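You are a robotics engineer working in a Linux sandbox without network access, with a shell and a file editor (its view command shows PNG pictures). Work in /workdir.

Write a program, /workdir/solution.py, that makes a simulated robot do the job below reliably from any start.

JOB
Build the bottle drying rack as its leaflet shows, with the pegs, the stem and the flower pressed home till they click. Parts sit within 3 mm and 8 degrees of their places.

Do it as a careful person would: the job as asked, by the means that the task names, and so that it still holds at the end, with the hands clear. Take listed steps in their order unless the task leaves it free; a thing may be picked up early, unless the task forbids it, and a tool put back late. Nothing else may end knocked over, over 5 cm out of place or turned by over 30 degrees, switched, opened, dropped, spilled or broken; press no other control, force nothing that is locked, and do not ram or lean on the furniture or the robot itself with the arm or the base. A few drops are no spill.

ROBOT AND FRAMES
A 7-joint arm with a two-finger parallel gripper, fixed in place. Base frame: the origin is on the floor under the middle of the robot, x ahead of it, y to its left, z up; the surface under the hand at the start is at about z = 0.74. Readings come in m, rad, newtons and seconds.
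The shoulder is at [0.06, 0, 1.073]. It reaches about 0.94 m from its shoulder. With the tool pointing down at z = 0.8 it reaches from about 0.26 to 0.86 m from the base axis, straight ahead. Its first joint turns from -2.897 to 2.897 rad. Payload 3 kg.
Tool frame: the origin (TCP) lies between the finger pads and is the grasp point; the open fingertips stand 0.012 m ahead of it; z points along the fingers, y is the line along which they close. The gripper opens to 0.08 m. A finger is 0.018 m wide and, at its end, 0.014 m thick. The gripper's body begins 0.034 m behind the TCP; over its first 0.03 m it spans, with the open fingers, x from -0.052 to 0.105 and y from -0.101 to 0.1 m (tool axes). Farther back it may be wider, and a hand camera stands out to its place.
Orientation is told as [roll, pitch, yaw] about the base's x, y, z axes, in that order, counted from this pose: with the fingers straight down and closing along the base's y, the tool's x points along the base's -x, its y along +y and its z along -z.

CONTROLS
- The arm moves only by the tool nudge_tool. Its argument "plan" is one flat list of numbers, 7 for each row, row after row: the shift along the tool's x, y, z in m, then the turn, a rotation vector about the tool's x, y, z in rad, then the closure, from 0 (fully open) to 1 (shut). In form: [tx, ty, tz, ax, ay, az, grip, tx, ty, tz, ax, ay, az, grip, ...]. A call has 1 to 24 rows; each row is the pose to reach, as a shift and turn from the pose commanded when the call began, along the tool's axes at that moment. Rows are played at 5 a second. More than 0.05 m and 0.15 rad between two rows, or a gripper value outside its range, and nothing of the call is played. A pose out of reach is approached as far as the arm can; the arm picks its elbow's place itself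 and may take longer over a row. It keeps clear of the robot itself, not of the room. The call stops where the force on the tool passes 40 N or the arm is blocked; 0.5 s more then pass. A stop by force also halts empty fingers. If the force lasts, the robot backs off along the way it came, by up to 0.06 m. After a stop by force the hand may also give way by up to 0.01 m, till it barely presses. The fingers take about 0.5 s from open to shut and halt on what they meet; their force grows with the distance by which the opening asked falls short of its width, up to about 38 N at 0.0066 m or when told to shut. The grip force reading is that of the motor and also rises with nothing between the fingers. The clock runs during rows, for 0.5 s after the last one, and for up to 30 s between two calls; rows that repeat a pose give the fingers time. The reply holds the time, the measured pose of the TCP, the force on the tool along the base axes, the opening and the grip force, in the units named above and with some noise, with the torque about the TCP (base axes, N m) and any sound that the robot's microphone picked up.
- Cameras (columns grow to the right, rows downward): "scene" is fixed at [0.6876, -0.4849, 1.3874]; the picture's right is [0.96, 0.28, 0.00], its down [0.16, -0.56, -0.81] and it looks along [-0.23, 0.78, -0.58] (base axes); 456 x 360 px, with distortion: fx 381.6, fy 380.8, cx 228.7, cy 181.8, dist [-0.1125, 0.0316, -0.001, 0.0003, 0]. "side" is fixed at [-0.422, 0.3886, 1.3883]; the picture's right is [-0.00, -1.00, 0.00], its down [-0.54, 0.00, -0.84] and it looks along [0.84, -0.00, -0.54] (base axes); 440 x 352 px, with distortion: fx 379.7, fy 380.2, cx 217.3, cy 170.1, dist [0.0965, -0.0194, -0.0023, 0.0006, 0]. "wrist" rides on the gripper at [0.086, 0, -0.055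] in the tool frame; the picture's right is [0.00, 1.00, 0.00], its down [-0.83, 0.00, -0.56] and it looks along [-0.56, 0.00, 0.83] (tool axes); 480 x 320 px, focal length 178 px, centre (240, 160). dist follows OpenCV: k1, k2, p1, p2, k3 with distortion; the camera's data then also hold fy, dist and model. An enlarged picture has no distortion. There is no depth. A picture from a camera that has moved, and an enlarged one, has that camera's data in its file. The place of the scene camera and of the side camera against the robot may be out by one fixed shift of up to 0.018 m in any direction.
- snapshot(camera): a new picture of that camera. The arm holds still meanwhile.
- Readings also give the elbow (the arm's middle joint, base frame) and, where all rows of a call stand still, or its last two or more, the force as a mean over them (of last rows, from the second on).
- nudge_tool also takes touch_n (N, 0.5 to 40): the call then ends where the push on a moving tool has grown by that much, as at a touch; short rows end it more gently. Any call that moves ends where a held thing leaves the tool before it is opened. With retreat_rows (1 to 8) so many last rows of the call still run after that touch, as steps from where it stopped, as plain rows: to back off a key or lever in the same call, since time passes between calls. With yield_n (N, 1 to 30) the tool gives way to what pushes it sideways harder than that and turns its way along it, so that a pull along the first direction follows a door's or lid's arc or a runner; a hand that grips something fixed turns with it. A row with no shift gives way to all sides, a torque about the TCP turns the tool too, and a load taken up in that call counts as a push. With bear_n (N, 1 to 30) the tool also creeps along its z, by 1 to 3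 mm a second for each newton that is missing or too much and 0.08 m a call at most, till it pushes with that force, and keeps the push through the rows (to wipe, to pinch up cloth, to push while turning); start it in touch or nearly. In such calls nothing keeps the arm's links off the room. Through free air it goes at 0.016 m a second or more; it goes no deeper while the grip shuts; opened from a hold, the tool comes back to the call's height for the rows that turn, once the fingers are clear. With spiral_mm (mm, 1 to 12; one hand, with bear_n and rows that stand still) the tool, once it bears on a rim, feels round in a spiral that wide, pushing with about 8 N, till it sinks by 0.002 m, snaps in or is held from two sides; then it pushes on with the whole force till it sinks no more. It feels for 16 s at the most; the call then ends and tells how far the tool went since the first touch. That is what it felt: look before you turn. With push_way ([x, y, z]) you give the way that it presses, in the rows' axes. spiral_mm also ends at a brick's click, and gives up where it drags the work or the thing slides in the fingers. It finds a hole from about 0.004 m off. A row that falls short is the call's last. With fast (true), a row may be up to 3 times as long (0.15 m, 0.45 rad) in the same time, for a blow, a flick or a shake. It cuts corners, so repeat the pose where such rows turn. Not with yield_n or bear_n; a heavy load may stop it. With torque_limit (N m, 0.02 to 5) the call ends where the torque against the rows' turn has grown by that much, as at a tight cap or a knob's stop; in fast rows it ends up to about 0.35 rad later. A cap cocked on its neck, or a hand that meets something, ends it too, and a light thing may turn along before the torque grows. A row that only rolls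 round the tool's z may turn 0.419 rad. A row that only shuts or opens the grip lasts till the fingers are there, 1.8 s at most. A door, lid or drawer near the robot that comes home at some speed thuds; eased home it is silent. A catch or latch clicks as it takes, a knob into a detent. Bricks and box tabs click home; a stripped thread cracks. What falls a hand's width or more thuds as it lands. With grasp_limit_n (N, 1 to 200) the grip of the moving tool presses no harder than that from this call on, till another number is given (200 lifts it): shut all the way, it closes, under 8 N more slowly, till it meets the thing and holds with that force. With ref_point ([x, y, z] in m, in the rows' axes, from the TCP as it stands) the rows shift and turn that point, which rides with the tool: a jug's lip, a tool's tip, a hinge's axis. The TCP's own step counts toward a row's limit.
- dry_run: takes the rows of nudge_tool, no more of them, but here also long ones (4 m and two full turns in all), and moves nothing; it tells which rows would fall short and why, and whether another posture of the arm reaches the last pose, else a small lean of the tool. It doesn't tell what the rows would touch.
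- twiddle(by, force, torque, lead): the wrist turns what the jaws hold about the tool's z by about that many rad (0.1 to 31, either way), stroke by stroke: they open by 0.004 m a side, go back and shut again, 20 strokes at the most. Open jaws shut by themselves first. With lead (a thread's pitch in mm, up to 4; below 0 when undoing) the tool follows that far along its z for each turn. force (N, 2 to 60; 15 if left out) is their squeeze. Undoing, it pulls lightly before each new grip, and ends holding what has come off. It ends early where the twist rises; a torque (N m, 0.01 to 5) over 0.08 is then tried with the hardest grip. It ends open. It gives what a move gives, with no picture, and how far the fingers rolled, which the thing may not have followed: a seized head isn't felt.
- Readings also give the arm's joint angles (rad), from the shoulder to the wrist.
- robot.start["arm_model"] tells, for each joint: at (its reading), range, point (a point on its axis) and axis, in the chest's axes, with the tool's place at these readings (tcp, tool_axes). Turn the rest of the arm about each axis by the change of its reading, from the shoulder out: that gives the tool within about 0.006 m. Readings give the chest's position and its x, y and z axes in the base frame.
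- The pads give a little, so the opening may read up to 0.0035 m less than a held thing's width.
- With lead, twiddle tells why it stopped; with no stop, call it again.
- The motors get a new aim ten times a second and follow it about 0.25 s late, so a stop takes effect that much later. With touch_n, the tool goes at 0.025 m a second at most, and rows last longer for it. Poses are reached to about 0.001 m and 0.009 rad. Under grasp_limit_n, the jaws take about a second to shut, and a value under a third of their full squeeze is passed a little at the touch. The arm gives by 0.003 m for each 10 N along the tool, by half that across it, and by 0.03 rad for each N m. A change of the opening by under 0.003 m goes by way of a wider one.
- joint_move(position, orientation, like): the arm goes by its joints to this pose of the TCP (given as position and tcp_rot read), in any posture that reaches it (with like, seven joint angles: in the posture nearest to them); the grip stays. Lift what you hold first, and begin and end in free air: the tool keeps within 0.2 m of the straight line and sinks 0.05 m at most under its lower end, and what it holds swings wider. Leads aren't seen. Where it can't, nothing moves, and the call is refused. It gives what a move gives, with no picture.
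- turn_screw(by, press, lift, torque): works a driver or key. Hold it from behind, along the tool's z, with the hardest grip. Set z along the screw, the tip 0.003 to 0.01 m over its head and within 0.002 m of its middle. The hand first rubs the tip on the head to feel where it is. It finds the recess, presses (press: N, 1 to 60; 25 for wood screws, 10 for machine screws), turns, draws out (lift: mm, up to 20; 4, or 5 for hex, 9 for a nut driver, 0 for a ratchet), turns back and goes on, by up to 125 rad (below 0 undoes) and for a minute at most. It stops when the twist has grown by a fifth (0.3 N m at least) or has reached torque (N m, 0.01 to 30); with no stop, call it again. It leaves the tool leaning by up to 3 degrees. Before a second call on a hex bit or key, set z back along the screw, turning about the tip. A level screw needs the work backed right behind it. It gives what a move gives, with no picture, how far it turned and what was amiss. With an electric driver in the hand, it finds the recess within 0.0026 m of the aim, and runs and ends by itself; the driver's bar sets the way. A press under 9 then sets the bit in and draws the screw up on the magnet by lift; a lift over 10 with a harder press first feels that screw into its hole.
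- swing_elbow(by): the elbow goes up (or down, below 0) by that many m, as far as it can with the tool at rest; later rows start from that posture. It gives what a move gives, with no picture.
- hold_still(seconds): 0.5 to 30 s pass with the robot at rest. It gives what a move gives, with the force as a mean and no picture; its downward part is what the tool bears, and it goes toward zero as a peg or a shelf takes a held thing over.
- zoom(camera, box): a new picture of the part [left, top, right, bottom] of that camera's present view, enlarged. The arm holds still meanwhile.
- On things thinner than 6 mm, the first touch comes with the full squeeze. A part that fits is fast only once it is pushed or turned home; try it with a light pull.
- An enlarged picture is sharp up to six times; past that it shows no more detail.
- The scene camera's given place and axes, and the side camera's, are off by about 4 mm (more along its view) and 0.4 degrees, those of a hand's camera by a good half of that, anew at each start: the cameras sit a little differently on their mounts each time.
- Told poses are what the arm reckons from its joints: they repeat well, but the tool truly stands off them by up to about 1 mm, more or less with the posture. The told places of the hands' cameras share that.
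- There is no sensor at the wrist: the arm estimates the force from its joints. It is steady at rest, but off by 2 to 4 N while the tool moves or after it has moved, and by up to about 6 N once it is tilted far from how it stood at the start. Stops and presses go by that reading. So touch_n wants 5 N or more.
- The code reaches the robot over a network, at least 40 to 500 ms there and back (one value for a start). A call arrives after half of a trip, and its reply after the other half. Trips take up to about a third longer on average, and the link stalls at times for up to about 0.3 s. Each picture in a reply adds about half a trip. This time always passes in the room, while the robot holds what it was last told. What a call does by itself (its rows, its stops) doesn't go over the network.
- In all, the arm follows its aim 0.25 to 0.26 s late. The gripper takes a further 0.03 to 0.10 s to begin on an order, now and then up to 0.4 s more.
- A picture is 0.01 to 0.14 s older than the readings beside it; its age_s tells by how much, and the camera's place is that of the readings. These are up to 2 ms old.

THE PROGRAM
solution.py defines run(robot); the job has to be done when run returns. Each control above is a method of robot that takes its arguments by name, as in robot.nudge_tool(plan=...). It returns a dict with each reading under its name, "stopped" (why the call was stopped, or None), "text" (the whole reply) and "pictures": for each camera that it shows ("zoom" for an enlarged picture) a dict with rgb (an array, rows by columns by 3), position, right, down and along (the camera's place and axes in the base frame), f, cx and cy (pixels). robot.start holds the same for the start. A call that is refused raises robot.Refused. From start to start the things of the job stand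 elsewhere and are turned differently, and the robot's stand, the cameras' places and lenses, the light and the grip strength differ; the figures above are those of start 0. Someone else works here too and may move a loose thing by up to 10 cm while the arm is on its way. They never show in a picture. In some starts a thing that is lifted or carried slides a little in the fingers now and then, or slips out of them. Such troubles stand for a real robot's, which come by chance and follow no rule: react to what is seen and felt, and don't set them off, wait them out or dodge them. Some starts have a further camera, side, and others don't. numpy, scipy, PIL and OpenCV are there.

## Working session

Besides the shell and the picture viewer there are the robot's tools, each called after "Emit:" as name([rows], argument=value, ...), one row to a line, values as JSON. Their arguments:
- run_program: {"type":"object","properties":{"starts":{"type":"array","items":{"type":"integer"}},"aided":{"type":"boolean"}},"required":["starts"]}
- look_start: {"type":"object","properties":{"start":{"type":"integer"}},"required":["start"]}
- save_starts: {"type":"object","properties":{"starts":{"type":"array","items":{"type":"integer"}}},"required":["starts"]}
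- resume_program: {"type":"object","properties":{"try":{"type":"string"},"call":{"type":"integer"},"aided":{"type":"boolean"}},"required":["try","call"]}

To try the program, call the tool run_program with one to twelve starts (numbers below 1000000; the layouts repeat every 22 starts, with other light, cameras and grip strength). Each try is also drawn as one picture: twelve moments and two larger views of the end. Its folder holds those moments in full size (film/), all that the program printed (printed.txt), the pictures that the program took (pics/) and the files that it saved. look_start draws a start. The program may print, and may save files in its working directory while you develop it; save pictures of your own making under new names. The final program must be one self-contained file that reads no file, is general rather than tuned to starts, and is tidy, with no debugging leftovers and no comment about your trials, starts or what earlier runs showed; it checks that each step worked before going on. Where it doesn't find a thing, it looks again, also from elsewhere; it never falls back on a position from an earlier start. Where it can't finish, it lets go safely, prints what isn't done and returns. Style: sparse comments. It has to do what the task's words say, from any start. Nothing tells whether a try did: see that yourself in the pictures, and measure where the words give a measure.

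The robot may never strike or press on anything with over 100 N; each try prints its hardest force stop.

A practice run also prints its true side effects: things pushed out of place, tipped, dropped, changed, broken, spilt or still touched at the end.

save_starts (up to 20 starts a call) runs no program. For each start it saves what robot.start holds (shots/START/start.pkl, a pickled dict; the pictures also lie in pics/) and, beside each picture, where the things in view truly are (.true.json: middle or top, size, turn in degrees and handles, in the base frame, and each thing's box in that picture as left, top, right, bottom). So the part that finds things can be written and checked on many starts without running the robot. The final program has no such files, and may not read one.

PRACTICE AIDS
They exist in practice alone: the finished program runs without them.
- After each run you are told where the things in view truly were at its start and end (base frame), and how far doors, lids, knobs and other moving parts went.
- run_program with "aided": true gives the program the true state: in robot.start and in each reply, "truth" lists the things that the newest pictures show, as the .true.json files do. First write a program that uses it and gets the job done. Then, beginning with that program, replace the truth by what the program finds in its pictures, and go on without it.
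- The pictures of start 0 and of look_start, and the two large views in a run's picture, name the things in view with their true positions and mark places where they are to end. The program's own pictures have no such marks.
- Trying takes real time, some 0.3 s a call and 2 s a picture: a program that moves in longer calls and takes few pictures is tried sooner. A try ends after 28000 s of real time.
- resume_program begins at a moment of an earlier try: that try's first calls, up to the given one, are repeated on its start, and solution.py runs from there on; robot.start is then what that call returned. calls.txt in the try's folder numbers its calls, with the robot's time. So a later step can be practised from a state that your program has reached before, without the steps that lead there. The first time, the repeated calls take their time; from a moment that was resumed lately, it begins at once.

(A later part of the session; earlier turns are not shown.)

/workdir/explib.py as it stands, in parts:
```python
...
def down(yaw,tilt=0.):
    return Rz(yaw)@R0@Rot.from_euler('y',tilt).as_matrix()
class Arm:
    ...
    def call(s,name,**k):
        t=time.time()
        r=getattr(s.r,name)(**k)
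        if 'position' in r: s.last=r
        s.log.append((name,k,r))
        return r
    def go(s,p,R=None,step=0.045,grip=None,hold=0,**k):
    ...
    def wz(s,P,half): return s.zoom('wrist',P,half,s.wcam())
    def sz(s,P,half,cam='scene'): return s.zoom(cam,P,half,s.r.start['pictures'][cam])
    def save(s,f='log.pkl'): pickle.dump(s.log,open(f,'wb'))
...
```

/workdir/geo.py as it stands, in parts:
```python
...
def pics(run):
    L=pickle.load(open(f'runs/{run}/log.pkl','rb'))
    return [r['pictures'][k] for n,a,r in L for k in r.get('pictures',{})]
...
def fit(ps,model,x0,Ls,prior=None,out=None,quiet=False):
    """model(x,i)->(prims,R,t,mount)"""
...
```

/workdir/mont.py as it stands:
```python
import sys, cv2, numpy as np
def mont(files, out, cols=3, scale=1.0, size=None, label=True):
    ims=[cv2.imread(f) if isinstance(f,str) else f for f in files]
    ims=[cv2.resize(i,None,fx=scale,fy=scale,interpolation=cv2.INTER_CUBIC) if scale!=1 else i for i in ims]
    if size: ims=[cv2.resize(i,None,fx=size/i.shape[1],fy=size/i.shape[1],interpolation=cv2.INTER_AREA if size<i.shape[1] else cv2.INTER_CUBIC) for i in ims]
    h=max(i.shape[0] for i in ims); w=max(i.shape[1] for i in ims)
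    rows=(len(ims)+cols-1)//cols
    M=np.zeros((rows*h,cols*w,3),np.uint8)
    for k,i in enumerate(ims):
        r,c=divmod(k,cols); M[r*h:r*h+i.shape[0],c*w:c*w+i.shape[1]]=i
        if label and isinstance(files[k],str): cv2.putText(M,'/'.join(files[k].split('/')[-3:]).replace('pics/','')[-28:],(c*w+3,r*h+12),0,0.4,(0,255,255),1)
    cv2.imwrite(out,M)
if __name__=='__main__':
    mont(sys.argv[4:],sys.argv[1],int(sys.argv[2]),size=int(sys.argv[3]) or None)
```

View /workdir/v/a.png

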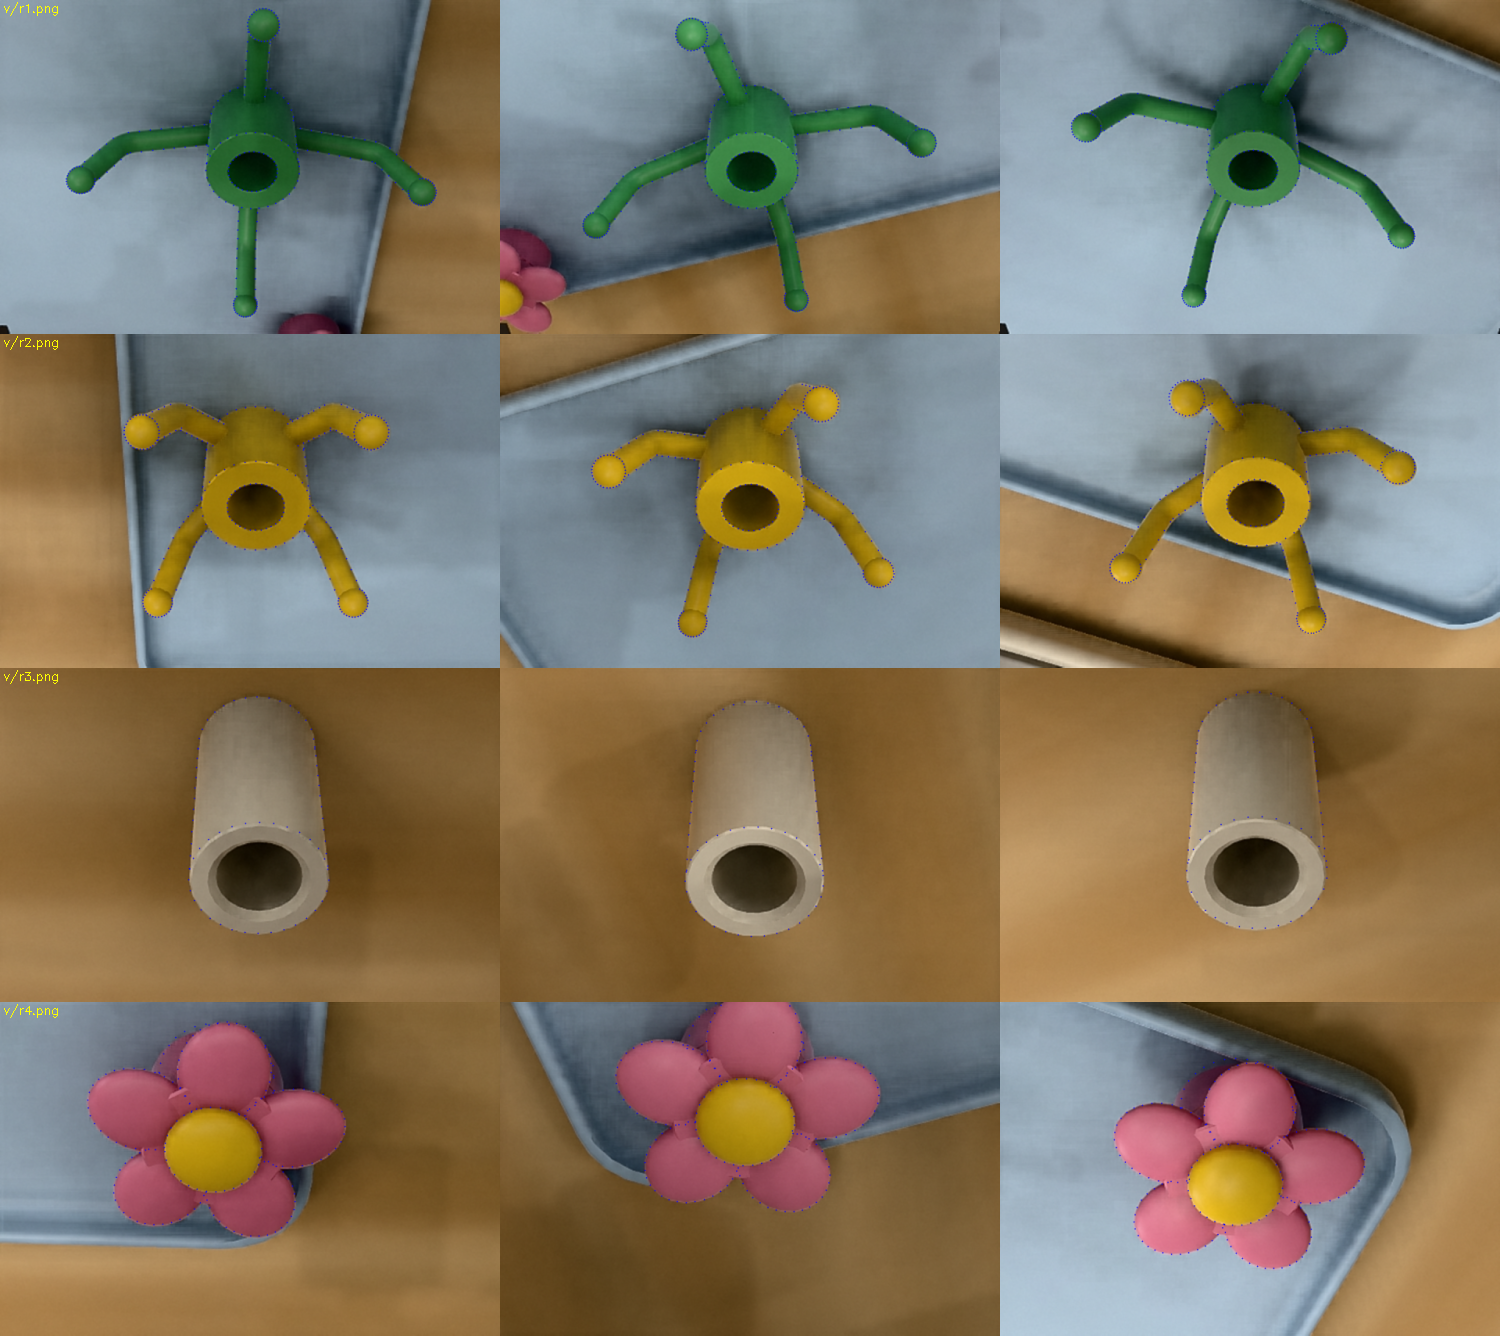

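```bash
cd /workdir; cat > f4.py <<'E'
from geo import *
ps=pics('007_start1'); xb=np.load('x_base.npy'); m=xb[3:9]+np.r_[np.array([0,-.562,.827])*.003,0,0,0]
Z=np.array([0,0,1.]); I=np.eye(3)
def Rz(a): return Rot.from_euler('z',a).as_matrix()
def hoop(x,i):
    w,h,rc,r=x[6:]
    a=np.linspace(0,np.pi/2,5); half=[[w,.02]]+[[w-rc+rc*np.cos(t),h-rc+rc*np.sin(t)] for t in a]
    q=[np.array([0,-y,z]) for y,z in half]+[np.array([0,y,z]) for y,z in half[::-1]]
    pr=[('rod',a,b,r,3 if np.linalg.norm(a-b)<.015 else 14) for a,b in zip(q,q[1:])]
    return pr,Rz(x[3])@Rot.from_rotvec([x[4],x[5],0]).as_matrix(),x[:3],m
for sg in(1,-1):
  print('hoop',fit(ps[25:29],hoop,np.r_[.414,.254,.744,np.radians(-92),0,.05*sg,.033,.073,.015,.004],[14,10,6,4,3,2],np.r_[.01,.01,.0001,.1,.02,.1,[.003]*4],out='v/r1.png',quiet=True))
def peg(x,i):
    h,rb,r,rc,zc,tc=x[3:]
    return [('ball',Z*h,rb),('cyl',Z*zc,Z*h,r,20),('cyl',Z*(zc-tc),Z*zc,rc,2),('rim',Z*zc,rc),('rim',Z*(zc-tc),rc)],I,x[:3],m
print('short',fit([ps[i] for i in(31,35,39)],peg,np.r_[.418,-.255,.746,.077,.0075,.0065,.0095,.017,.003],[14,10,6,4,3,2],np.r_[.01,.01,.0001,[.003]*6],out='v/r2.png',quiet=True))
print('tall',fit([ps[i] for i in(32,36,40)],peg,np.r_[.418,-.335,.746,.122,.0075,.0065,.0095,.017,.003],[14,10,6,4,3,2],np.r_[.01,.01,.0001,[.003]*6],out='v/r3.png',quiet=True))
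def stem(x,i):
    z0,z1,z2,r1,r2=x[3:]
    return [('cyl',Z*z0,Z*z1,r1,20),('rim',Z*z0,r1),('rim',Z*z1,r1),('cyl',Z*z1,Z*z2,r2,20),('rim',Z*z2,r2)],I,x[:3],m
print('stem',fit([ps[i] for i in(29,33,37,38)],stem,np.r_[.618,-.255,.746,.014,.085,.185,.009,.0056],[14,10,6,4,3,2],np.r_[.01,.01,.0001,[.01]*5],out='v/r4.png',quiet=True))
def pot(x,i):
    h,ro,ri,b0,b1=x[3:]
    return [('cyl',Z*0,Z*h,ro,20),('rim',Z*0,ro),('rim',Z*h,ro),('rim',Z*h,ri),('rim',Z*b0,ro),('rim',Z*b1,ro)],I,x[:3],m
print('pot',fit([ps[i] for i in(30,34,38)],pot,np.r_[.598,-.438,.744,.08,.027,.024,.064,.071],[14,10,6,4,3,2],np.r_[.01,.01,.003,[.003]*5],out='v/r5.png',quiet=True))
from mont import mont
mont([f'v/r{i}.png' for i in(2,4,5)],'v/a.png',1,size=1400)
E
time python3 f4.py
```

```text
Traceback (most recent call last):
  File "/workdir/f4.py", line 12, in <module>
    print('hoop',fit(ps[25:29],hoop,np.r_[.414,.254,.744,np.radians(-92),0,.05*sg,.033,.073,.015,.004],[14,10,6,4,3,2],np.r_[.01,.01,.0001,.1,.02,.1,[.003]*4],out='v/r1.png',quiet=True))
                 ~~~^^^^^^^^^^^^^^^^^^^^^^^^^^^^^^^^^^^^^^^^^^^^^^^^^^^^^^^^^^^^^^^^^^^^^^^^^^^^^^^^^^^^^^^^^^^^^^^^^^^^^^^^^^^^^^^^^^^^^^^^^^^^^^^^^^^^^^^^^^^^^^^^^^^^^^^^^^^^^^^^^^^^^
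  File "/workdir/geo.py", line 78, in fit
    s=least_squares(res,x,loss='cauchy',f_scale=max(.4,L/5),x_scale=1e-3,diff_step=None,max_nfev=12); x=s.x
  File "/workdir/geo.py", line 76, in res
    r=[((pts(x,i)[3][ok]-q)*n).sum(1) for i,(ok,q,n) in enumerate(obs)]
         ~~~~~~~~~~~^^^^
IndexError: boolean index did not match indexed array along axis 0; size of axis is 308 but size of corresponding boolean axis is 132

real	0m0.820s
user	0m0.782s
sys	0m0.087s
```

View /workdir/v/a.png

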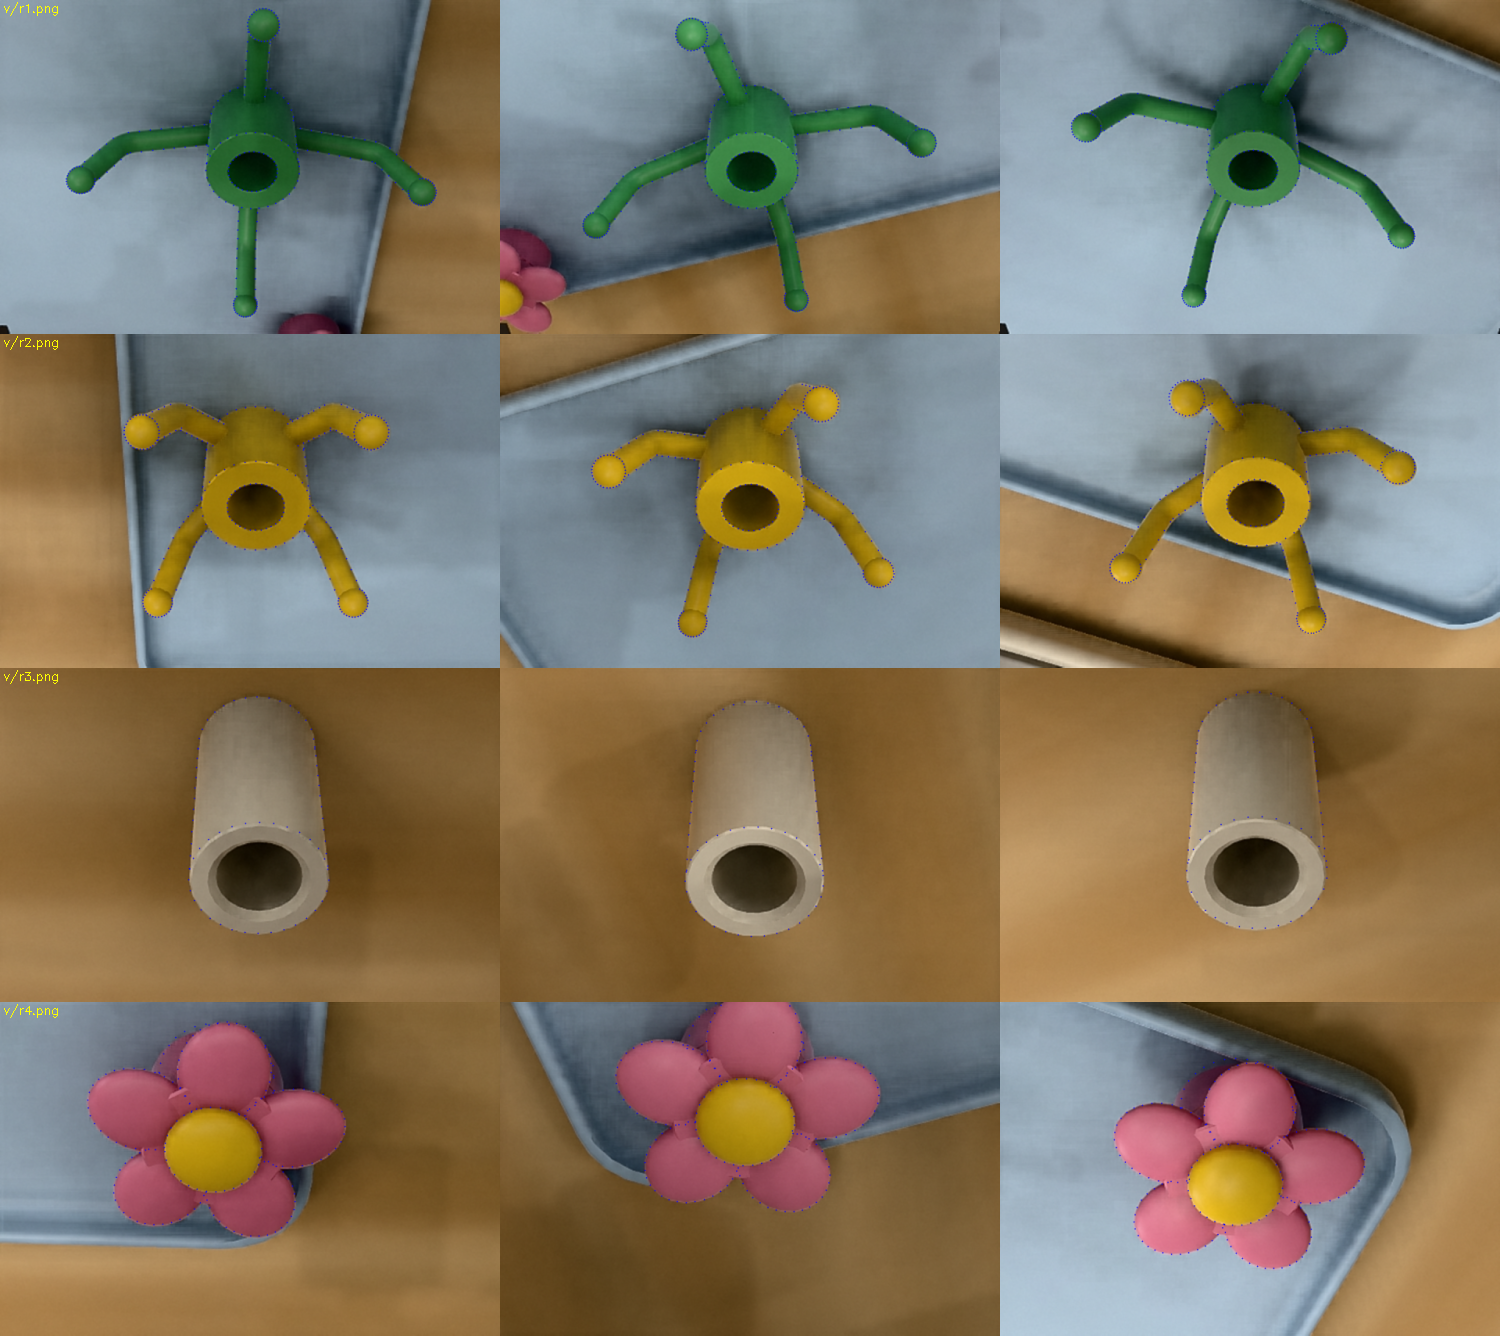

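```bash
cd /workdir; sed -i "s/pr=\[('rod',a,b,r,3 if np.linalg.norm(a-b)<.015 else 14) for a,b in zip(q,q\[1:\])\]/pr=[('rod',a,b,r,14 if j in(0,5,10) else 3) for j,(a,b) in enumerate(zip(q,q[1:]))]/; s/for i in(2,4,5)\],'v\/a.png',1,size=1400/for i in(1,2,4,5)],'v\/a.png',1,size=1200/" f4.py; time python3 f4.py
```

```text
hoop [ 0.4146  0.2559  0.744  -1.6107  0.0045  0.058   0.0332  0.0718  0.0199  0.0039]
hoop [ 0.4143  0.2511  0.744  -1.6126 -0.0024 -0.1082  0.0329  0.0755  0.0148  0.0042]
short [ 0.4181 -0.2535  0.746   0.0772  0.007   0.0062  0.0095  0.0128  0.    ]
tall [ 0.4182 -0.3337  0.746   0.1222  0.0072  0.0063  0.0093  0.0124  0.    ]
stem [ 0.6188 -0.2587  0.746   0.0209  0.0901  0.1828  0.0047  0.0026]
pot [ 0.5982 -0.4367  0.7473  0.0764  0.0271  0.024   0.0627  0.0686]
real	0m8.120s
user	0m7.804s
sys	0m0.209s
```

View /workdir/v/a.png

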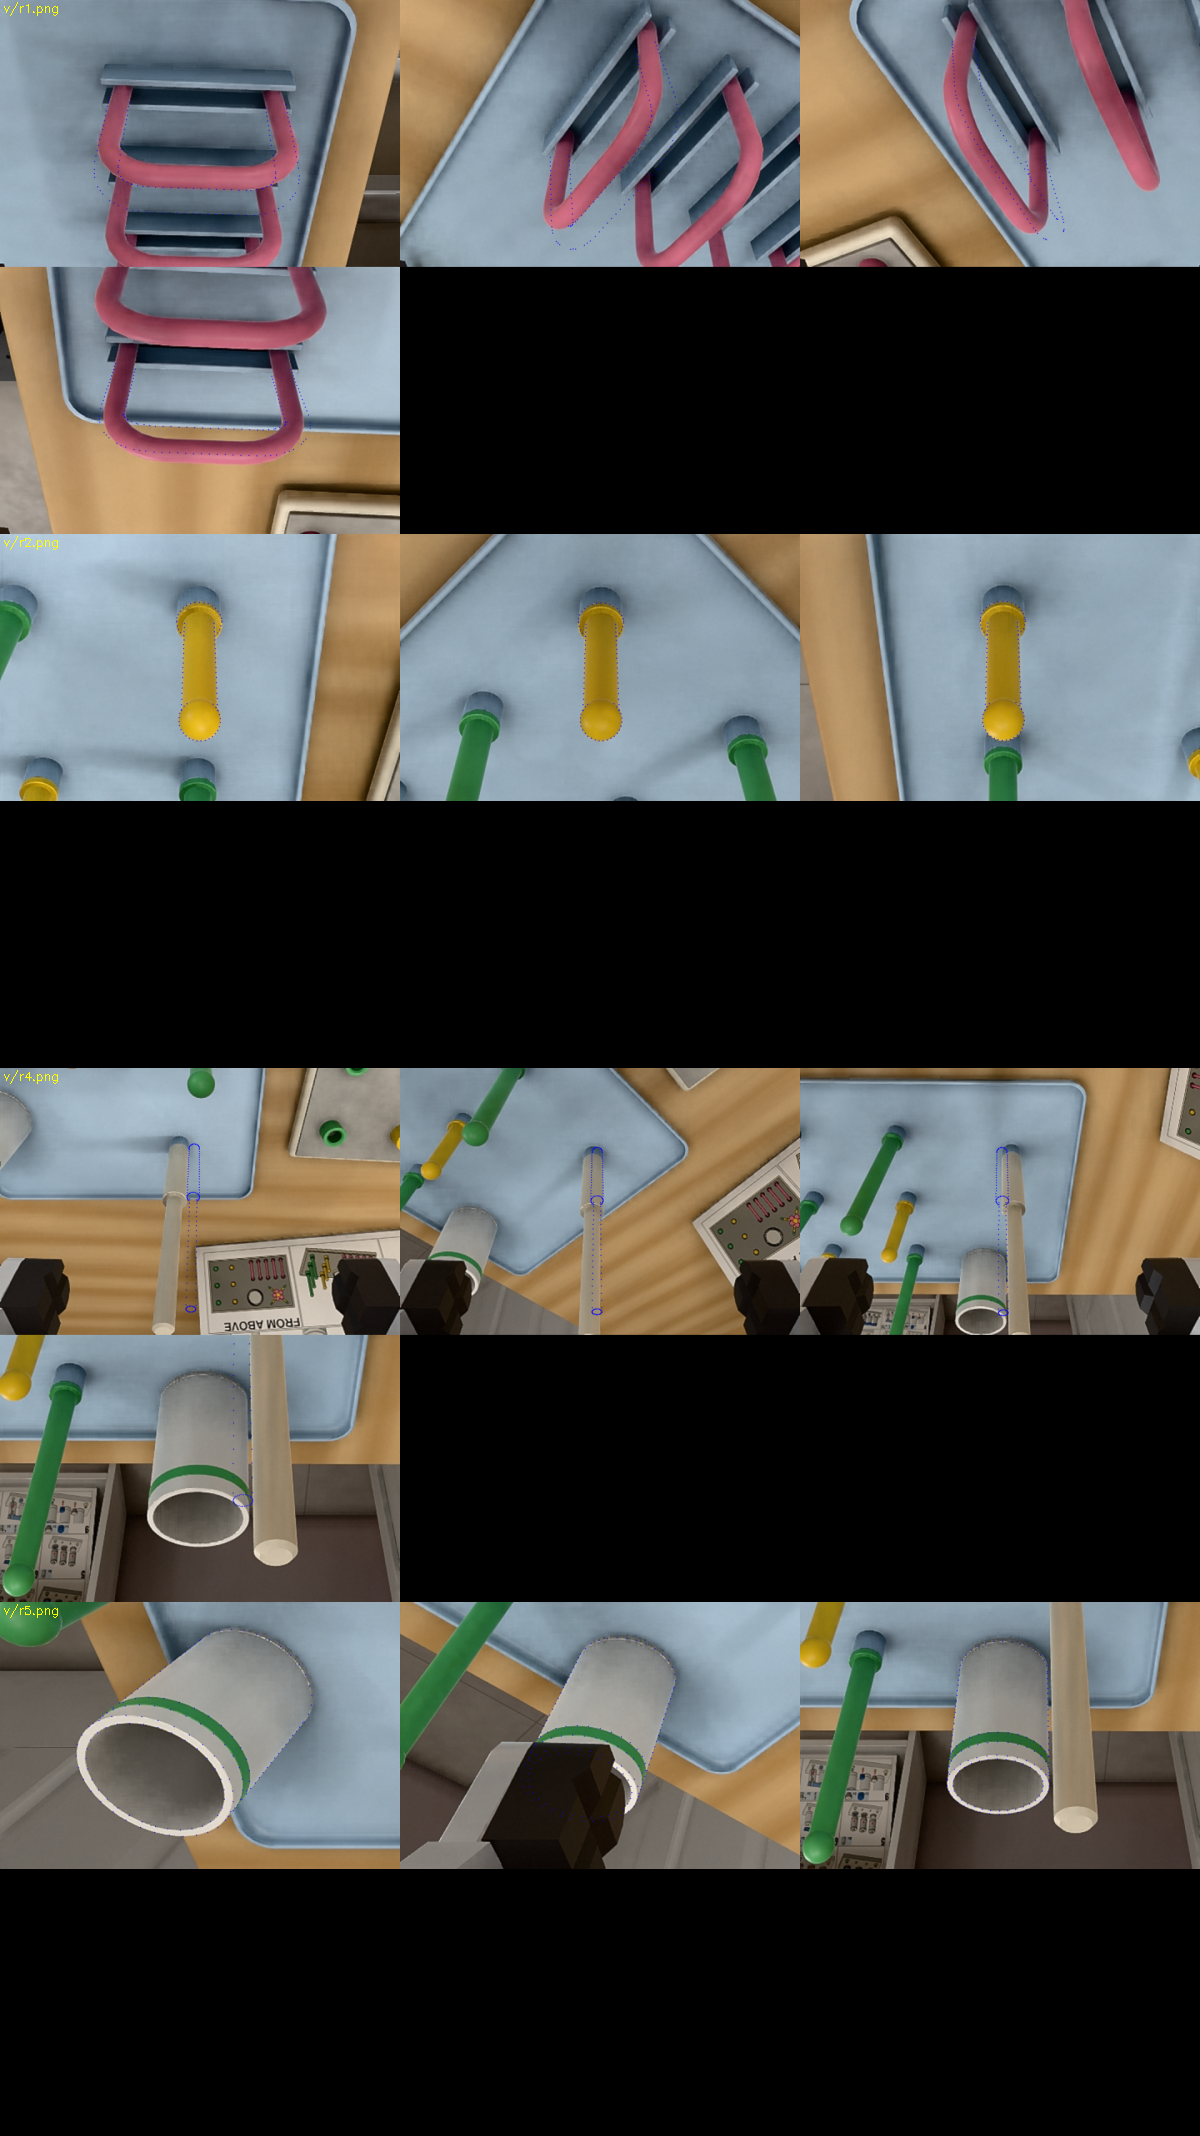

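```bash
cd /workdir; cat > f5.py <<'E'
from geo import *
ps=pics('007_start1'); xb=np.load('x_base.npy'); m=xb[3:9]+np.r_[np.array([0,-.562,.827])*.003,0,0,0]
Z=np.array([0,0,1.]); I=np.eye(3)
def stem(x,i):
    z0,z1,z2,r1,r2=x[3:]
    return [('cyl',Z*z0,Z*z1,r1,20),('rim',Z*z0,r1),('rim',Z*z1,r1),('cyl',Z*z1,Z*z2,r2,20),('rim',Z*z2,r2)],I,x[:3],m
print('stem',fit([ps[i] for i in(29,33,37,38)],stem,np.r_[.628,-.264,.746,.014,.088,.19,.009,.0056],[8,6,4,3,2],np.r_[.01,.01,.0001,[.01]*5],out='v/r4.png',quiet=True))
E
python3 f5.py
cat explib.py > solution.py; cat >> solution.py <<'E'
def run(robot):
    a=Arm(robot)
    a.go([0.55,0.1,0.95],down(0.3))
    np.set_printoptions(precision=4,suppress=True,linewidth=200)
    def n(row,k=1,**kw):
        p0,R0_=a.p,a.R
        r=a.call('nudge_tool',plan=list(row)*k,**kw)
        print(row[:6],k,'moved',R0_.T@(a.p-p0),Rot.from_matrix(R0_.T@a.R).as_rotvec(),r['position'],r['tcp_rot'],r['ft_force'],r['t'])
    for i in range(3): n([0,0,0,0,0,0,0])
    for i in range(2): print(a.call('hold_still',seconds=1)['text'][:150])
    for d in (.0003,.001,.003):
        for s in (1,1,1,-1,-1,-1): n([d*s,0,0,0,0,0,0])
    for s in (1,1,1,-1,-1,-1): n([0,.0005*s,0,0,0,0,0])
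    for s in (1,1,1,-1,-1,-1): n([0,0,0,.003*s,0,0,0])
    for s in (1,1,-1,-1): n([0,0,0.02*s,0,0,0,0])
    for s in (1,1,-1,-1): n([0,0,0.02*s,0,0,0,0],4)
    for s in (1,1,-1,-1): n([0,0,0.01*s,0,0,0,0],1,touch_n=6)
    a.save()
E
```

```text
stem [ 0.6272 -0.2614  0.746   0.0173  0.0966  0.1891  0.0087  0.0057]
```

Emit:
run_program(starts=[1], aided=true)

```text
start 1: the program ran to its end; ended at 63 s after 48 calls; force stops 0; side effects: none; picture: runs/008_start1/film.png
truly, at the start (base frame, m): drying rack base middle [0.547, -0.004, 0.756], turned -94.0 degrees; plate hoop middle [0.422, 0.431, 0.782], turned -92.0 degrees; plate hoop middle [0.42, 0.387, 0.782], turned -92.0 degrees; plate hoop middle [0.418, 0.342, 0.782], turned -92.0 degrees; plate hoop middle [0.416, 0.297, 0.782], turned -92.0 degrees; plate hoop middle [0.414, 0.252, 0.782], turned -92.0 degrees; wide branch ring middle [0.561, 0.429, 0.761], turned 132.0 degrees; narrow branch ring middle [0.591, 0.234, 0.761], turned -90.0 degrees; spacer sleeve middle [0.738, 0.349, 0.76], turned 16.0 degrees; spoon pot middle [0.598, -0.438, 0.784], turned -104.0 degrees; short bottle peg middle [0.418, -0.255, 0.788], turned -90.0 degrees; short bottle peg middle [0.418, -0.415, 0.788], turned -90.0 degrees; short bottle peg middle [0.518, -0.335, 0.788], turned -90.0 degrees; tall bottle peg middle [0.418, -0.335, 0.811], turned -90.0 degrees; tall bottle peg middle [0.518, -0.255, 0.811], turned -90.0 degrees; tall bottle peg middle [0.518, -0.415, 0.811], turned -90.0 degrees
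truly, at the end (base frame, m): drying rack base middle [0.547, -0.004, 0.756], turned -94.0 degrees; plate hoop middle [0.422, 0.431, 0.782], turned -92.0 degrees; plate hoop middle [0.42, 0.387, 0.782], turned -92.0 degrees; plate hoop middle [0.418, 0.342, 0.782], turned -92.0 degrees; plate hoop middle [0.416, 0.297, 0.782], turned -92.0 degrees; plate hoop middle [0.414, 0.252, 0.782], turned -92.0 degrees; wide branch ring middle [0.561, 0.429, 0.761], turned 132.0 degrees; narrow branch ring middle [0.591, 0.234, 0.761], turned -90.0 degrees; spacer sleeve middle [0.738, 0.349, 0.76], turned 16.0 degrees; spoon pot middle [0.598, -0.438, 0.784], turned -104.0 degrees; short bottle peg middle [0.418, -0.255, 0.788], turned -90.0 degrees; short bottle peg middle [0.418, -0.415, 0.788], turned -90.0 degrees; short bottle peg middle [0.518, -0.335, 0.788], turned -90.0 degrees; tall bottle peg middle [0.418, -0.335, 0.811], turned -90.0 degrees; tall bottle peg middle [0.518, -0.255, 0.811], turned -90.0 degrees; tall bottle peg middle [0.518, -0.415, 0.811], turned -90.0 degrees
0, 0.0, 0.298] [1.0, 0.4, 0.4] 39.8
[0, 0, 0, 0.003, 0, 0] 1 moved [0.0002 0.0002 0.    ] [ 0.007 -0.005  0.   ] [0.5501, 0.1, 0.9498] [-0.007, -0.005, 0.298] [1.4, 0.5, -0.1] 41.1
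[0, 0, 0, 0.003, 0, 0] 1 moved [-0.0003 -0.0002 -0.0002] [0.004  0.007  0.0009] [0.5504, 0.0999, 0.95] [-0.011, 0.002, 0.297] [1.3, 1.0, 0.2] 42.2
[0, 0, 0, -0.003, 0, 0] 1 moved [0.0002 0.0002 0.0002] [ 0.001 -0.    -0.002] [0.5502, 0.1, 0.9498] [-0.012, 0.002, 0.299] [1.4, 0.5, 0.0] 43.4
[0, 0, 0, -0.003, 0, 0] 1 moved [ 0.     -0.0001  0.0001] [-0.01  -0.002  0.001] [0.5502, 0.0999, 0.9497] [-0.002, 0.0, 0.298] [1.2, 0.5, 0.4] 44.5
[0, 0, 0, -0.003, 0, 0] 1 moved [ 0.     -0.0001  0.    ] [ 0.002  0.002 -0.   ] [0.5502, 0.0998, 0.9497] [-0.004, 0.002, 0.298] [1.3, 1.1, 0.0] 45.6
[0, 0, 0.02, 0, 0, 0] 1 moved [-0.0005  0.0001  0.0192] [ 0.    -0.002  0.   ] [0.5506, 0.0999, 0.9305] [-0.004, 0.0, 0.298] [1.2, 1.0, 0.1] 46.8
[0, 0, 0.02, 0, 0, 0] 1 moved [0.0003 0.0001 0.0202] [-0.     0.002 -0.   ] [0.5503, 0.0998, 0.9103] [-0.004, 0.002, 0.298] [-0.7, -0.4, 1.7] 47.9
[0, 0, -0.02, 0, 0, 0] 1 moved [ 0.0007 -0.0002 -0.0198] [ 0.    -0.002 -0.002] [0.5497, 0.0995, 0.9301] [-0.004, 0.0, 0.3] [-1.1, -0.6, 0.6] 49.0
[0, 0, -0.02, 0, 0, 0] 1 moved [ 0.      0.0001 -0.0194] [-0.     0.002 -0.   ] [0.5496, 0.0997, 0.9495] [-0.004, 0.002, 0.3] [-0.3, -0.9, -0.7] 50.2
[0, 0, 0.02, 0, 0, 0] 4 moved [-0.0006  0.0003  0.0196] [-0.    -0.002  0.002] [0.5501, 0.1001, 0.9299] [-0.004, 0.0, 0.298] [-0.9, -0.6, 1.1] 52.0
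[0, 0, 0.02, 0, 0, 0] 4 moved [ 0.0001 -0.0001  0.0197] [0. 0. 0.] [0.5501, 0.0999, 0.9102] [-0.004, 0.0, 0.298] [0.4, -1.5, 1.8] 53.8
[0, 0, -0.02, 0, 0, 0] 4 moved [-0.0001  0.0001 -0.0195] [0. 0. 0.] [0.5501, 0.1001, 0.9297] [-0.004, 0.0, 0.298] [-2.0, -0.9, 2.7] 55.5
[0, 0, -0.02, 0, 0, 0] 4 moved [ 0.0002 -0.0002 -0.0201] [ 0.     0.002 -0.002] [0.5499, 0.0999, 0.9498] [-0.004, 0.002, 0.3] [-0.8, -2.3, 0.6] 57.3
[0, 0, 0.01, 0, 0, 0] 1 moved [-0.0002  0.0001  0.0096] [-0.     0.     0.002] [0.5501, 0.1, 0.9402] [-0.004, 0.002, 0.298] [-0.8, -1.4, 1.3] 58.6
[0, 0, 0.01, 0, 0, 0] 1 moved [-0.0004  0.      0.0101] [ 0.    -0.002  0.   ] [0.5505, 0.1001, 0.9301] [-0.004, 0.0, 0.298] [-0.1, -0.7, 1.3] 60.0
[0, 0, -0.01, 0, 0, 0] 1 moved [ 0.0006  0.     -0.0096] [ 0.    -0.    -0.002] [0.5499, 0.1, 0.9397] [-0.004, 0.0, 0.3] [0.7, -0.4, 0.4] 61.3
[0, 0, -0.01, 0, 0, 0] 1 moved [ 0.     -0.     -0.0104] [0. 0. 0.] [0.5499, 0.1, 0.9501] [-0.004, 0.0, 0.3] [-0.2, -0.4, -0.1] 62.7
```

```bash
cd /workdir; head -32 runs/008_start1/printed.txt | cut -c1-190
```

```text
[0, 0, 0, 0, 0, 0] 1 moved [-0.0008  0.0011  0.0009] [0. 0. 0.] [0.55, 0.1001, 0.9494] [0.0, 0.0, 0.298] [1.2, -1.3, 0.5] 4.6
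[0, 0, 0, 0, 0, 0] 1 moved [ 0.      0.     -0.0001] [0. 0. 0.] [0.55, 0.1001, 0.9495] [0.0, 0.0, 0.298] [1.4, -1.0, 0.3] 5.7
[0, 0, 0, 0, 0, 0] 1 moved [0.     0.     0.0001] [0. 0. 0.] [0.55, 0.1001, 0.9494] [0.0, 0.0, 0.298] [1.1, -1.1, 0.2] 6.8
t: 8.8
position: [0.55, 0.1001, 0.9494]
tcp_rot: [0.0, 0.0, 0.298]
ft_force: [1.2, -1.1, -0.2]
mean force: [1.26, -0.99, 0.06]
wrist_torque: [0.17, 0.
t: 10.7
position: [0.55, 0.1001, 0.9494]
tcp_rot: [0.0, 0.0, 0.298]
ft_force: [1.1, -1.1, 0.1]
mean force: [1.22, -1.1, -0.07]
wrist_torque: [0.2, 0.2
[0.0003, 0, 0, 0, 0, 0] 1 moved [0. 0. 0.] [0. 0. 0.] [0.55, 0.1001, 0.9494] [0.0, 0.0, 0.298] [1.1, -1.1, 0.1] 11.9
[0.0003, 0, 0, 0, 0, 0] 1 moved [ 0.0008 -0.0004  0.0001] [0. 0. 0.] [0.5493, 0.0995, 0.9493] [0.0, 0.0, 0.298] [0.7, -1.0, -0.6] 13.0
[0.0003, 0, 0, 0, 0, 0] 1 moved [0. 0. 0.] [0. 0. 0.] [0.5493, 0.0995, 0.9493] [0.0, 0.0, 0.298] [0.8, -1.2, -0.6] 14.2
[-0.0003, 0, 0, 0, 0, 0] 1 moved [0. 0. 0.] [0. 0. 0.] [0.5493, 0.0995, 0.9493] [0.0, 0.0, 0.298] [0.9, -1.1, -0.7] 15.4
[-0.0003, 0, 0, 0, 0, 0] 1 moved [0. 0. 0.] [0. 0. 0.] [0.5493, 0.0995, 0.9493] [0.0, 0.0, 0.298] [0.7, -1.1, -0.8] 16.6
[-0.0003, 0, 0, 0, 0, 0] 1 moved [-0.0009  0.0006 -0.0002] [0. 0. 0.] [0.55, 0.1003, 0.9495] [0.0, 0.0, 0.298] [0.9, -1.0, -0.5] 17.7
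[0.001, 0, 0, 0, 0, 0] 1 moved [ 0.001  -0.0006 -0.0001] [0. 0. 0.] [0.5492, 0.0994, 0.9496] [0.0, 0.0, 0.298] [1.1, -0.2, -0.7] 18.9
[0.001, 0, 0, 0, 0, 0] 1 moved [ 0.0009  0.0002 -0.0007] [ 0.    -0.002  0.   ] [0.5483, 0.0993, 0.9503] [0.0, -0.002, 0.298] [0.9, -0.7, -0.3] 20.0
[0.001, 0, 0, 0, 0, 0] 1 moved [ 0.0014  0.0003 -0.0001] [0. 0. 0.] [0.5469, 0.0992, 0.9504] [0.0, -0.002, 0.298] [0.9, -0.8, -0.2] 21.1
[-0.001, 0, 0, 0, 0, 0] 1 moved [-0.0015 -0.0002  0.0003] [0.    0.002 0.001] [0.5484, 0.0995, 0.9501] [0.0, 0.0, 0.297] [1.1, -1.2, 0.3] 22.3
[-0.001, 0, 0, 0, 0, 0] 1 moved [-0.0007  0.0003 -0.0001] [ 0.     0.    -0.001] [0.549, 0.1, 0.9502] [0.0, 0.0, 0.298] [0.7, -1.4, -0.1] 23.4
[-0.001, 0, 0, 0, 0, 0] 1 moved [-0.0006 -0.0006 -0.0002] [0. 0. 0.] [0.5498, 0.0996, 0.9504] [0.0, 0.0, 0.298] [0.3, -1.2, 0.0] 24.6
[0.003, 0, 0, 0, 0, 0] 1 moved [0.0026 0.0002 0.0002] [ 0.    -0.001 -0.   ] [0.5473, 0.099, 0.9502] [0.0, -0.001, 0.298] [0.8, -1.4, -0.2] 25.7
[0.003, 0, 0, 0, 0, 0] 1 moved [ 0.0025 -0.0001  0.0001] [0. 0. 0.] [0.5449, 0.0982, 0.9501] [0.0, -0.001, 0.298] [0.7, -0.7, -0.5] 26.9
[0.003, 0, 0, 0, 0, 0] 1 moved [0.0034 0.     0.0005] [-0.     0.001  0.   ] [0.5416, 0.0972, 0.9496] [0.0, 0.0, 0.298] [1.2, -0.7, 0.3] 28.1
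[-0.003, 0, 0, 0, 0, 0] 1 moved [-0.0026  0.0002  0.    ] [0. 0. 0.] [0.544, 0.0981, 0.9496] [0.0, 0.0, 0.298] [0.5, -0.8, -0.9] 29.3
[-0.003, 0, 0, 0, 0, 0] 1 moved [-0.003  -0.0001  0.    ] [0.    0.    0.001] [0.5469, 0.0989, 0.9496] [0.0, 0.0, 0.297] [0.2, -1.0, -0.2] 30.5
```

```bash
cd /workdir; cat >> explib.py <<'E'
np.set_printoptions(precision=4,suppress=True,linewidth=200)
class Arm2(Arm):
    def __init__(s,robot):
        super().__init__(robot); s.cp,s.cR=s.p,s.R
    def mv(s,p=None,R=None,w=None,step=0.045,hold=2,tag=None,**k):
        if w is not None: s.grip=1-w/0.08
        p=s.cp if p is None else np.array(p,float); R=s.cR if R is None else R
        while True:
            d=s.cR.T@(p-s.cp); o=Rot.from_matrix(s.cR.T@R).as_rotvec()
            n=int(max(1,np.ceil(np.linalg.norm(d)/step),np.ceil(np.linalg.norm(o)/0.14)))
            m=min(n,24-hold)
            rows=[[*(d*i/n),*(o*i/n),s.grip] for i in range(1,m+1)]
            rows+=[rows[-1]]*hold
            r=s.call('nudge_tool',plan=[float(x) for q in rows for x in q],**k)
            s.cp,s.cR=s.cp+s.cR@d*m/n,s.cR@Rot.from_rotvec(o*m/n).as_matrix()
            if r['stopped'] or 'bear_n' in k: s.cp,s.cR=s.p,s.R
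            if m==n or r['stopped']: break
        if tag or r['stopped']: print(tag,r['position'],r['tcp_rot'],r['ft_force'],r['grip_width'],r['grip_force'],r['stopped'],{a:b for a,b in r.items() if a not in STD})
        return r
STD=['stopped', 'text', 't', 'position', 'tcp_rot', 'ft_force', 'wrist_torque', 'grip_width', 'grip_force', 'joint angles', 'elbow', "joints allow a turn about the tool's z of", 'chest position', 'chest axes', 'truth', 'pictures','mean force']
Z=np.array([0,0,1.])
def B(x,y,z=0): return np.array([.5472,-.0043,0])+Rz(-1.637)@[x,y,z]
E
cat explib.py > solution.py; cat >> solution.py <<'E'
def run(robot):
    a=Arm2(robot)
    top=np.array([.4146,.2559,.744])+Rz(-1.6107)@[.072*.058,0,.072]
    a.mv([0.45,0.1,1.0],down(0),w=.03)
    a.sz(a.p,38); a.wz(a.p,42)
    a.mv(top+Z*.05,down(-.04)); a.mv(top,step=.02,tag='at hoop'); a.mv(w=0,hold=0,tag='shut')
    a.mv(top+Z*.07,step=.02,tag='up'); a.wz(a.p-Z*.04,110); a.sz(a.p-Z*.03,38,'side')
    T=B(-.0166,-.0485,.773+.072)
    a.mv(T+Z*.04,down(-1.637+np.pi/2)); a.mv(T+Z*.005,tag='hover'); a.wz(a.p-Z*.04,110);a.wz(B(-.0166,-.0815,.773),42); a.sz(a.p-Z*.05,38,'side')
    for i in range(8):
        r=a.mv(a.cp-Z*.003,tag='down')
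        if r['ft_force'][2]>8: break
    a.mv(w=.018,hold=0,tag='open'); a.mv(a.cp+Z*.06,step=.02)
    # short peg
    a.mv([0.42,-0.1,0.95],w=.035); top=np.array([.4181,-.2535,.746+.077])
    a.mv(top+Z*.1,down(-np.pi/2)); a.mv(top-Z*.013,step=.02,tag='at peg'); a.mv(w=0,hold=0,tag='shut')
    for i in range(3): a.mv(a.cp+Z*.004,tag='pull')
    a.mv(top+Z*.09,step=.02,tag='up'); a.wz(a.p-Z*.03,110); a.wz(a.p-Z*.06,42); a.sz(a.p-Z*.04,38)
    T=B(.0637,-.065,.773+.064)
    a.mv(T+Z*.05); a.mv(T+Z*.005,tag='hover'); a.wz(a.p-Z*.06,42); a.sz(a.p-Z*.05,38)
    for i in range(16):
        r=a.mv(a.cp-Z*.002,tag='down')
        if r['ft_force'][2]>28: break
    print(r['text'])
    a.sz(a.p-Z*.05,38)
    a.mv(w=.03,hold=0,tag='open'); a.mv(a.cp+Z*.06,step=.02)
    a.save()
E
```

```text
(no output)
```

Emit:
run_program(starts=[1], aided=true)

```text
start 1: the program ran to its end; ended at 87 s after 56 calls; force stops 0; side effects: none; picture: runs/009_start1/film.png
truly, at the start (base frame, m): drying rack base middle [0.547, -0.004, 0.756], turned -94.0 degrees; plate hoop middle [0.422, 0.431, 0.782], turned -92.0 degrees; plate hoop middle [0.42, 0.387, 0.782], turned -92.0 degrees; plate hoop middle [0.418, 0.342, 0.782], turned -92.0 degrees; plate hoop middle [0.416, 0.297, 0.782], turned -92.0 degrees; plate hoop middle [0.414, 0.252, 0.782], turned -92.0 degrees; wide branch ring middle [0.561, 0.429, 0.761], turned 132.0 degrees; narrow branch ring middle [0.591, 0.234, 0.761], turned -90.0 degrees; spacer sleeve middle [0.738, 0.349, 0.76], turned 16.0 degrees; spoon pot middle [0.598, -0.438, 0.784], turned -104.0 degrees; short bottle peg middle [0.418, -0.255, 0.788], turned -90.0 degrees; short bottle peg middle [0.418, -0.415, 0.788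], turned -90.0 degrees; short bottle peg middle [0.518, -0.335, 0.788], turned -90.0 degrees; tall bottle peg middle [0.418, -0.335, 0.811], turned -90.0 degrees; tall bottle peg middle [0.518, -0.255, 0.811], turned -90.0 degrees; tall bottle peg middle [0.518, -0.415, 0.811], turned -90.0 degrees
truly, at the end (base frame, m): drying rack base middle [0.547, -0.004, 0.756], turned -94.0 degrees; plate hoop middle [0.422, 0.431, 0.782], turned -92.0 degrees; plate hoop middle [0.42, 0.387, 0.782], turned -92.0 degrees; plate hoop middle [0.418, 0.342, 0.782], turned -92.0 degrees; plate hoop middle [0.416, 0.297, 0.782], turned -92.0 degrees; plate hoop middle [0.5, 0.015, 0.797], turned -94.0 degrees; wide branch ring middle [0.561, 0.429, 0.761], turned 132.0 degrees; narrow branch ring middle [0.591, 0.234, 0.761], turned -90.0 degrees; spacer sleeve middle [0.738, 0.349, 0.76], turned 16.0 degrees; spoon pot middle [0.598, -0.438, 0.784], turned -104.0 degrees; short bottle peg middle [0.478, -0.065, 0.803], turned -90.0 degrees; short bottle peg middle [0.418, -0.415, 0.788], turned -90.0 degrees; short bottle peg middle [0.518, -0.335, 0.788], turned -90.0 degrees; tall bottle peg middle [0.418, -0.335, 0.811], turned -90.0 degrees; tall bottle peg middle [0.529, -0.255, 0.811], turned -90.0 degrees; tall bottle peg middle [0.518, -0.415, 0.811], turned -90.0 degrees
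 0.002, -0.068] [0.1, -1.1, -0.2] 0.0177 0.0 None {}
at peg [0.4179, -0.2535, 0.8102] [-0.002, 0.0, -1.571] [-0.2, -1.3, 1.8] 0.0348 0.1 None {}
shut [0.4179, -0.2534, 0.8103] [-0.002, 0.0, -1.571] [0.1, -1.1, 1.8] 0.0116 39.0 None {}
pull [0.4184, -0.254, 0.8141] [-0.002, 0.0, -1.571] [0.5, -1.5, 0.6] 0.0116 39.5 None {}
pull [0.4185, -0.2541, 0.818] [0.0, 0.0, -1.571] [-0.4, -0.9, 1.1] 0.0116 38.6 None {}
pull [0.4186, -0.2541, 0.822] [-0.002, 0.0, -1.571] [-0.9, -1.4, 0.5] 0.0116 39.2 None {}
up [0.418, -0.2537, 0.9135] [0.0, 0.0, -1.571] [-0.3, -1.5, -0.4] 0.0116 39.0 None {}
hover [0.4783, -0.0639, 0.8425] [0.0, 0.0, -1.571] [0.3, 1.0, 1.2] 0.0116 39.2 None {}
down [0.4782, -0.064, 0.8398] [-0.002, 0.0, -1.571] [0.7, 0.4, 1.3] 0.0116 38.4 None {}
down [0.4784, -0.0641, 0.8379] [0.0, 0.0, -1.571] [0.2, 0.4, 1.2] 0.0116 38.9 None {}
down [0.4784, -0.0639, 0.8361] [0.0, 0.0, -1.571] [0.4, -0.4, 0.4] 0.0116 39.6 None {}
down [0.4788, -0.0637, 0.8346] [0.0, 0.002, -1.571] [0.7, -0.5, 1.4] 0.0116 38.5 None {}
down [0.4788, -0.0638, 0.8332] [-0.002, 0.002, -1.571] [1.1, -0.6, 2.7] 0.0116 39.4 None {}
down [0.4788, -0.0637, 0.8309] [-0.002, 0.0, -1.571] [1.3, -0.6, 4.4] 0.0116 39.2 None {}
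down [0.4788, -0.0637, 0.83] [-0.002, 0.002, -1.571] [0.9, 0.0, 6.7] 0.0116 38.9 None {}
down [0.4788, -0.0639, 0.8282] [-0.002, 0.0, -1.571] [0.7, -0.2, 7.4] 0.0116 39.0 None {}
down [0.4789, -0.0637, 0.8266] [-0.002, 0.002, -1.571] [1.1, 0.3, 7.4] 0.0116 39.2 None {}
down [0.4787, -0.0638, 0.825] [0.0, 0.002, -1.571] [1.4, 2.5, 9.6] 0.0116 38.8 None {'heard': 'snap'}
down [0.4789, -0.0637, 0.825] [-0.002, 0.0, -1.571] [-1.7, 0.9, 15.1] 0.0116 38.9 None {}
down [0.479, -0.0638, 0.8249] [0.0, 0.002, -1.571] [-1.7, 3.0, 19.8] 0.0116 38.7 None {}
down [0.479, -0.0637, 0.8249] [0.002, 0.0, -1.571] [-2.3, 2.0, 24.7] 0.0116 38.7 None {}
down [0.4794, -0.0637, 0.8248] [0.002, 0.0, -1.571] [-3.8, 2.1, 30.0] 0.0116 39.4 None {}
t: 81.8
position: [0.4794, -0.0637, 0.8248]
tcp_rot: [0.002, 0.0, -1.571]
ft_force: [-3.8, 2.1, 30.0]
mean force: [-4.42, 2.59, 30.24]
wrist_torque: [-0.01, 0.4, 0.22]
grip_width: 0.0116
grip_force: 39.4
joint angles: [-0.066, 0.176, -0.077, 2.642, 0.042, 0.321, 1.389]
elbow: [0.1959, -0.0149, 1.3699]
joints allow a turn about the tool's z of: [1.396, -5.934]
chest position: [-0.0005, 0.0, 1.0732]
chest axes: [[1.0, 0.0, 0.0006], [0.0, 1.0, -0.0001], [-0.0006, 0.0001, 1.0]]
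open [0.479, -0.0636, 0.8249] [0.0, 0.0, -1.571] [1.5, -0.2, 1.6] 0.0296 0.1 None {}
```

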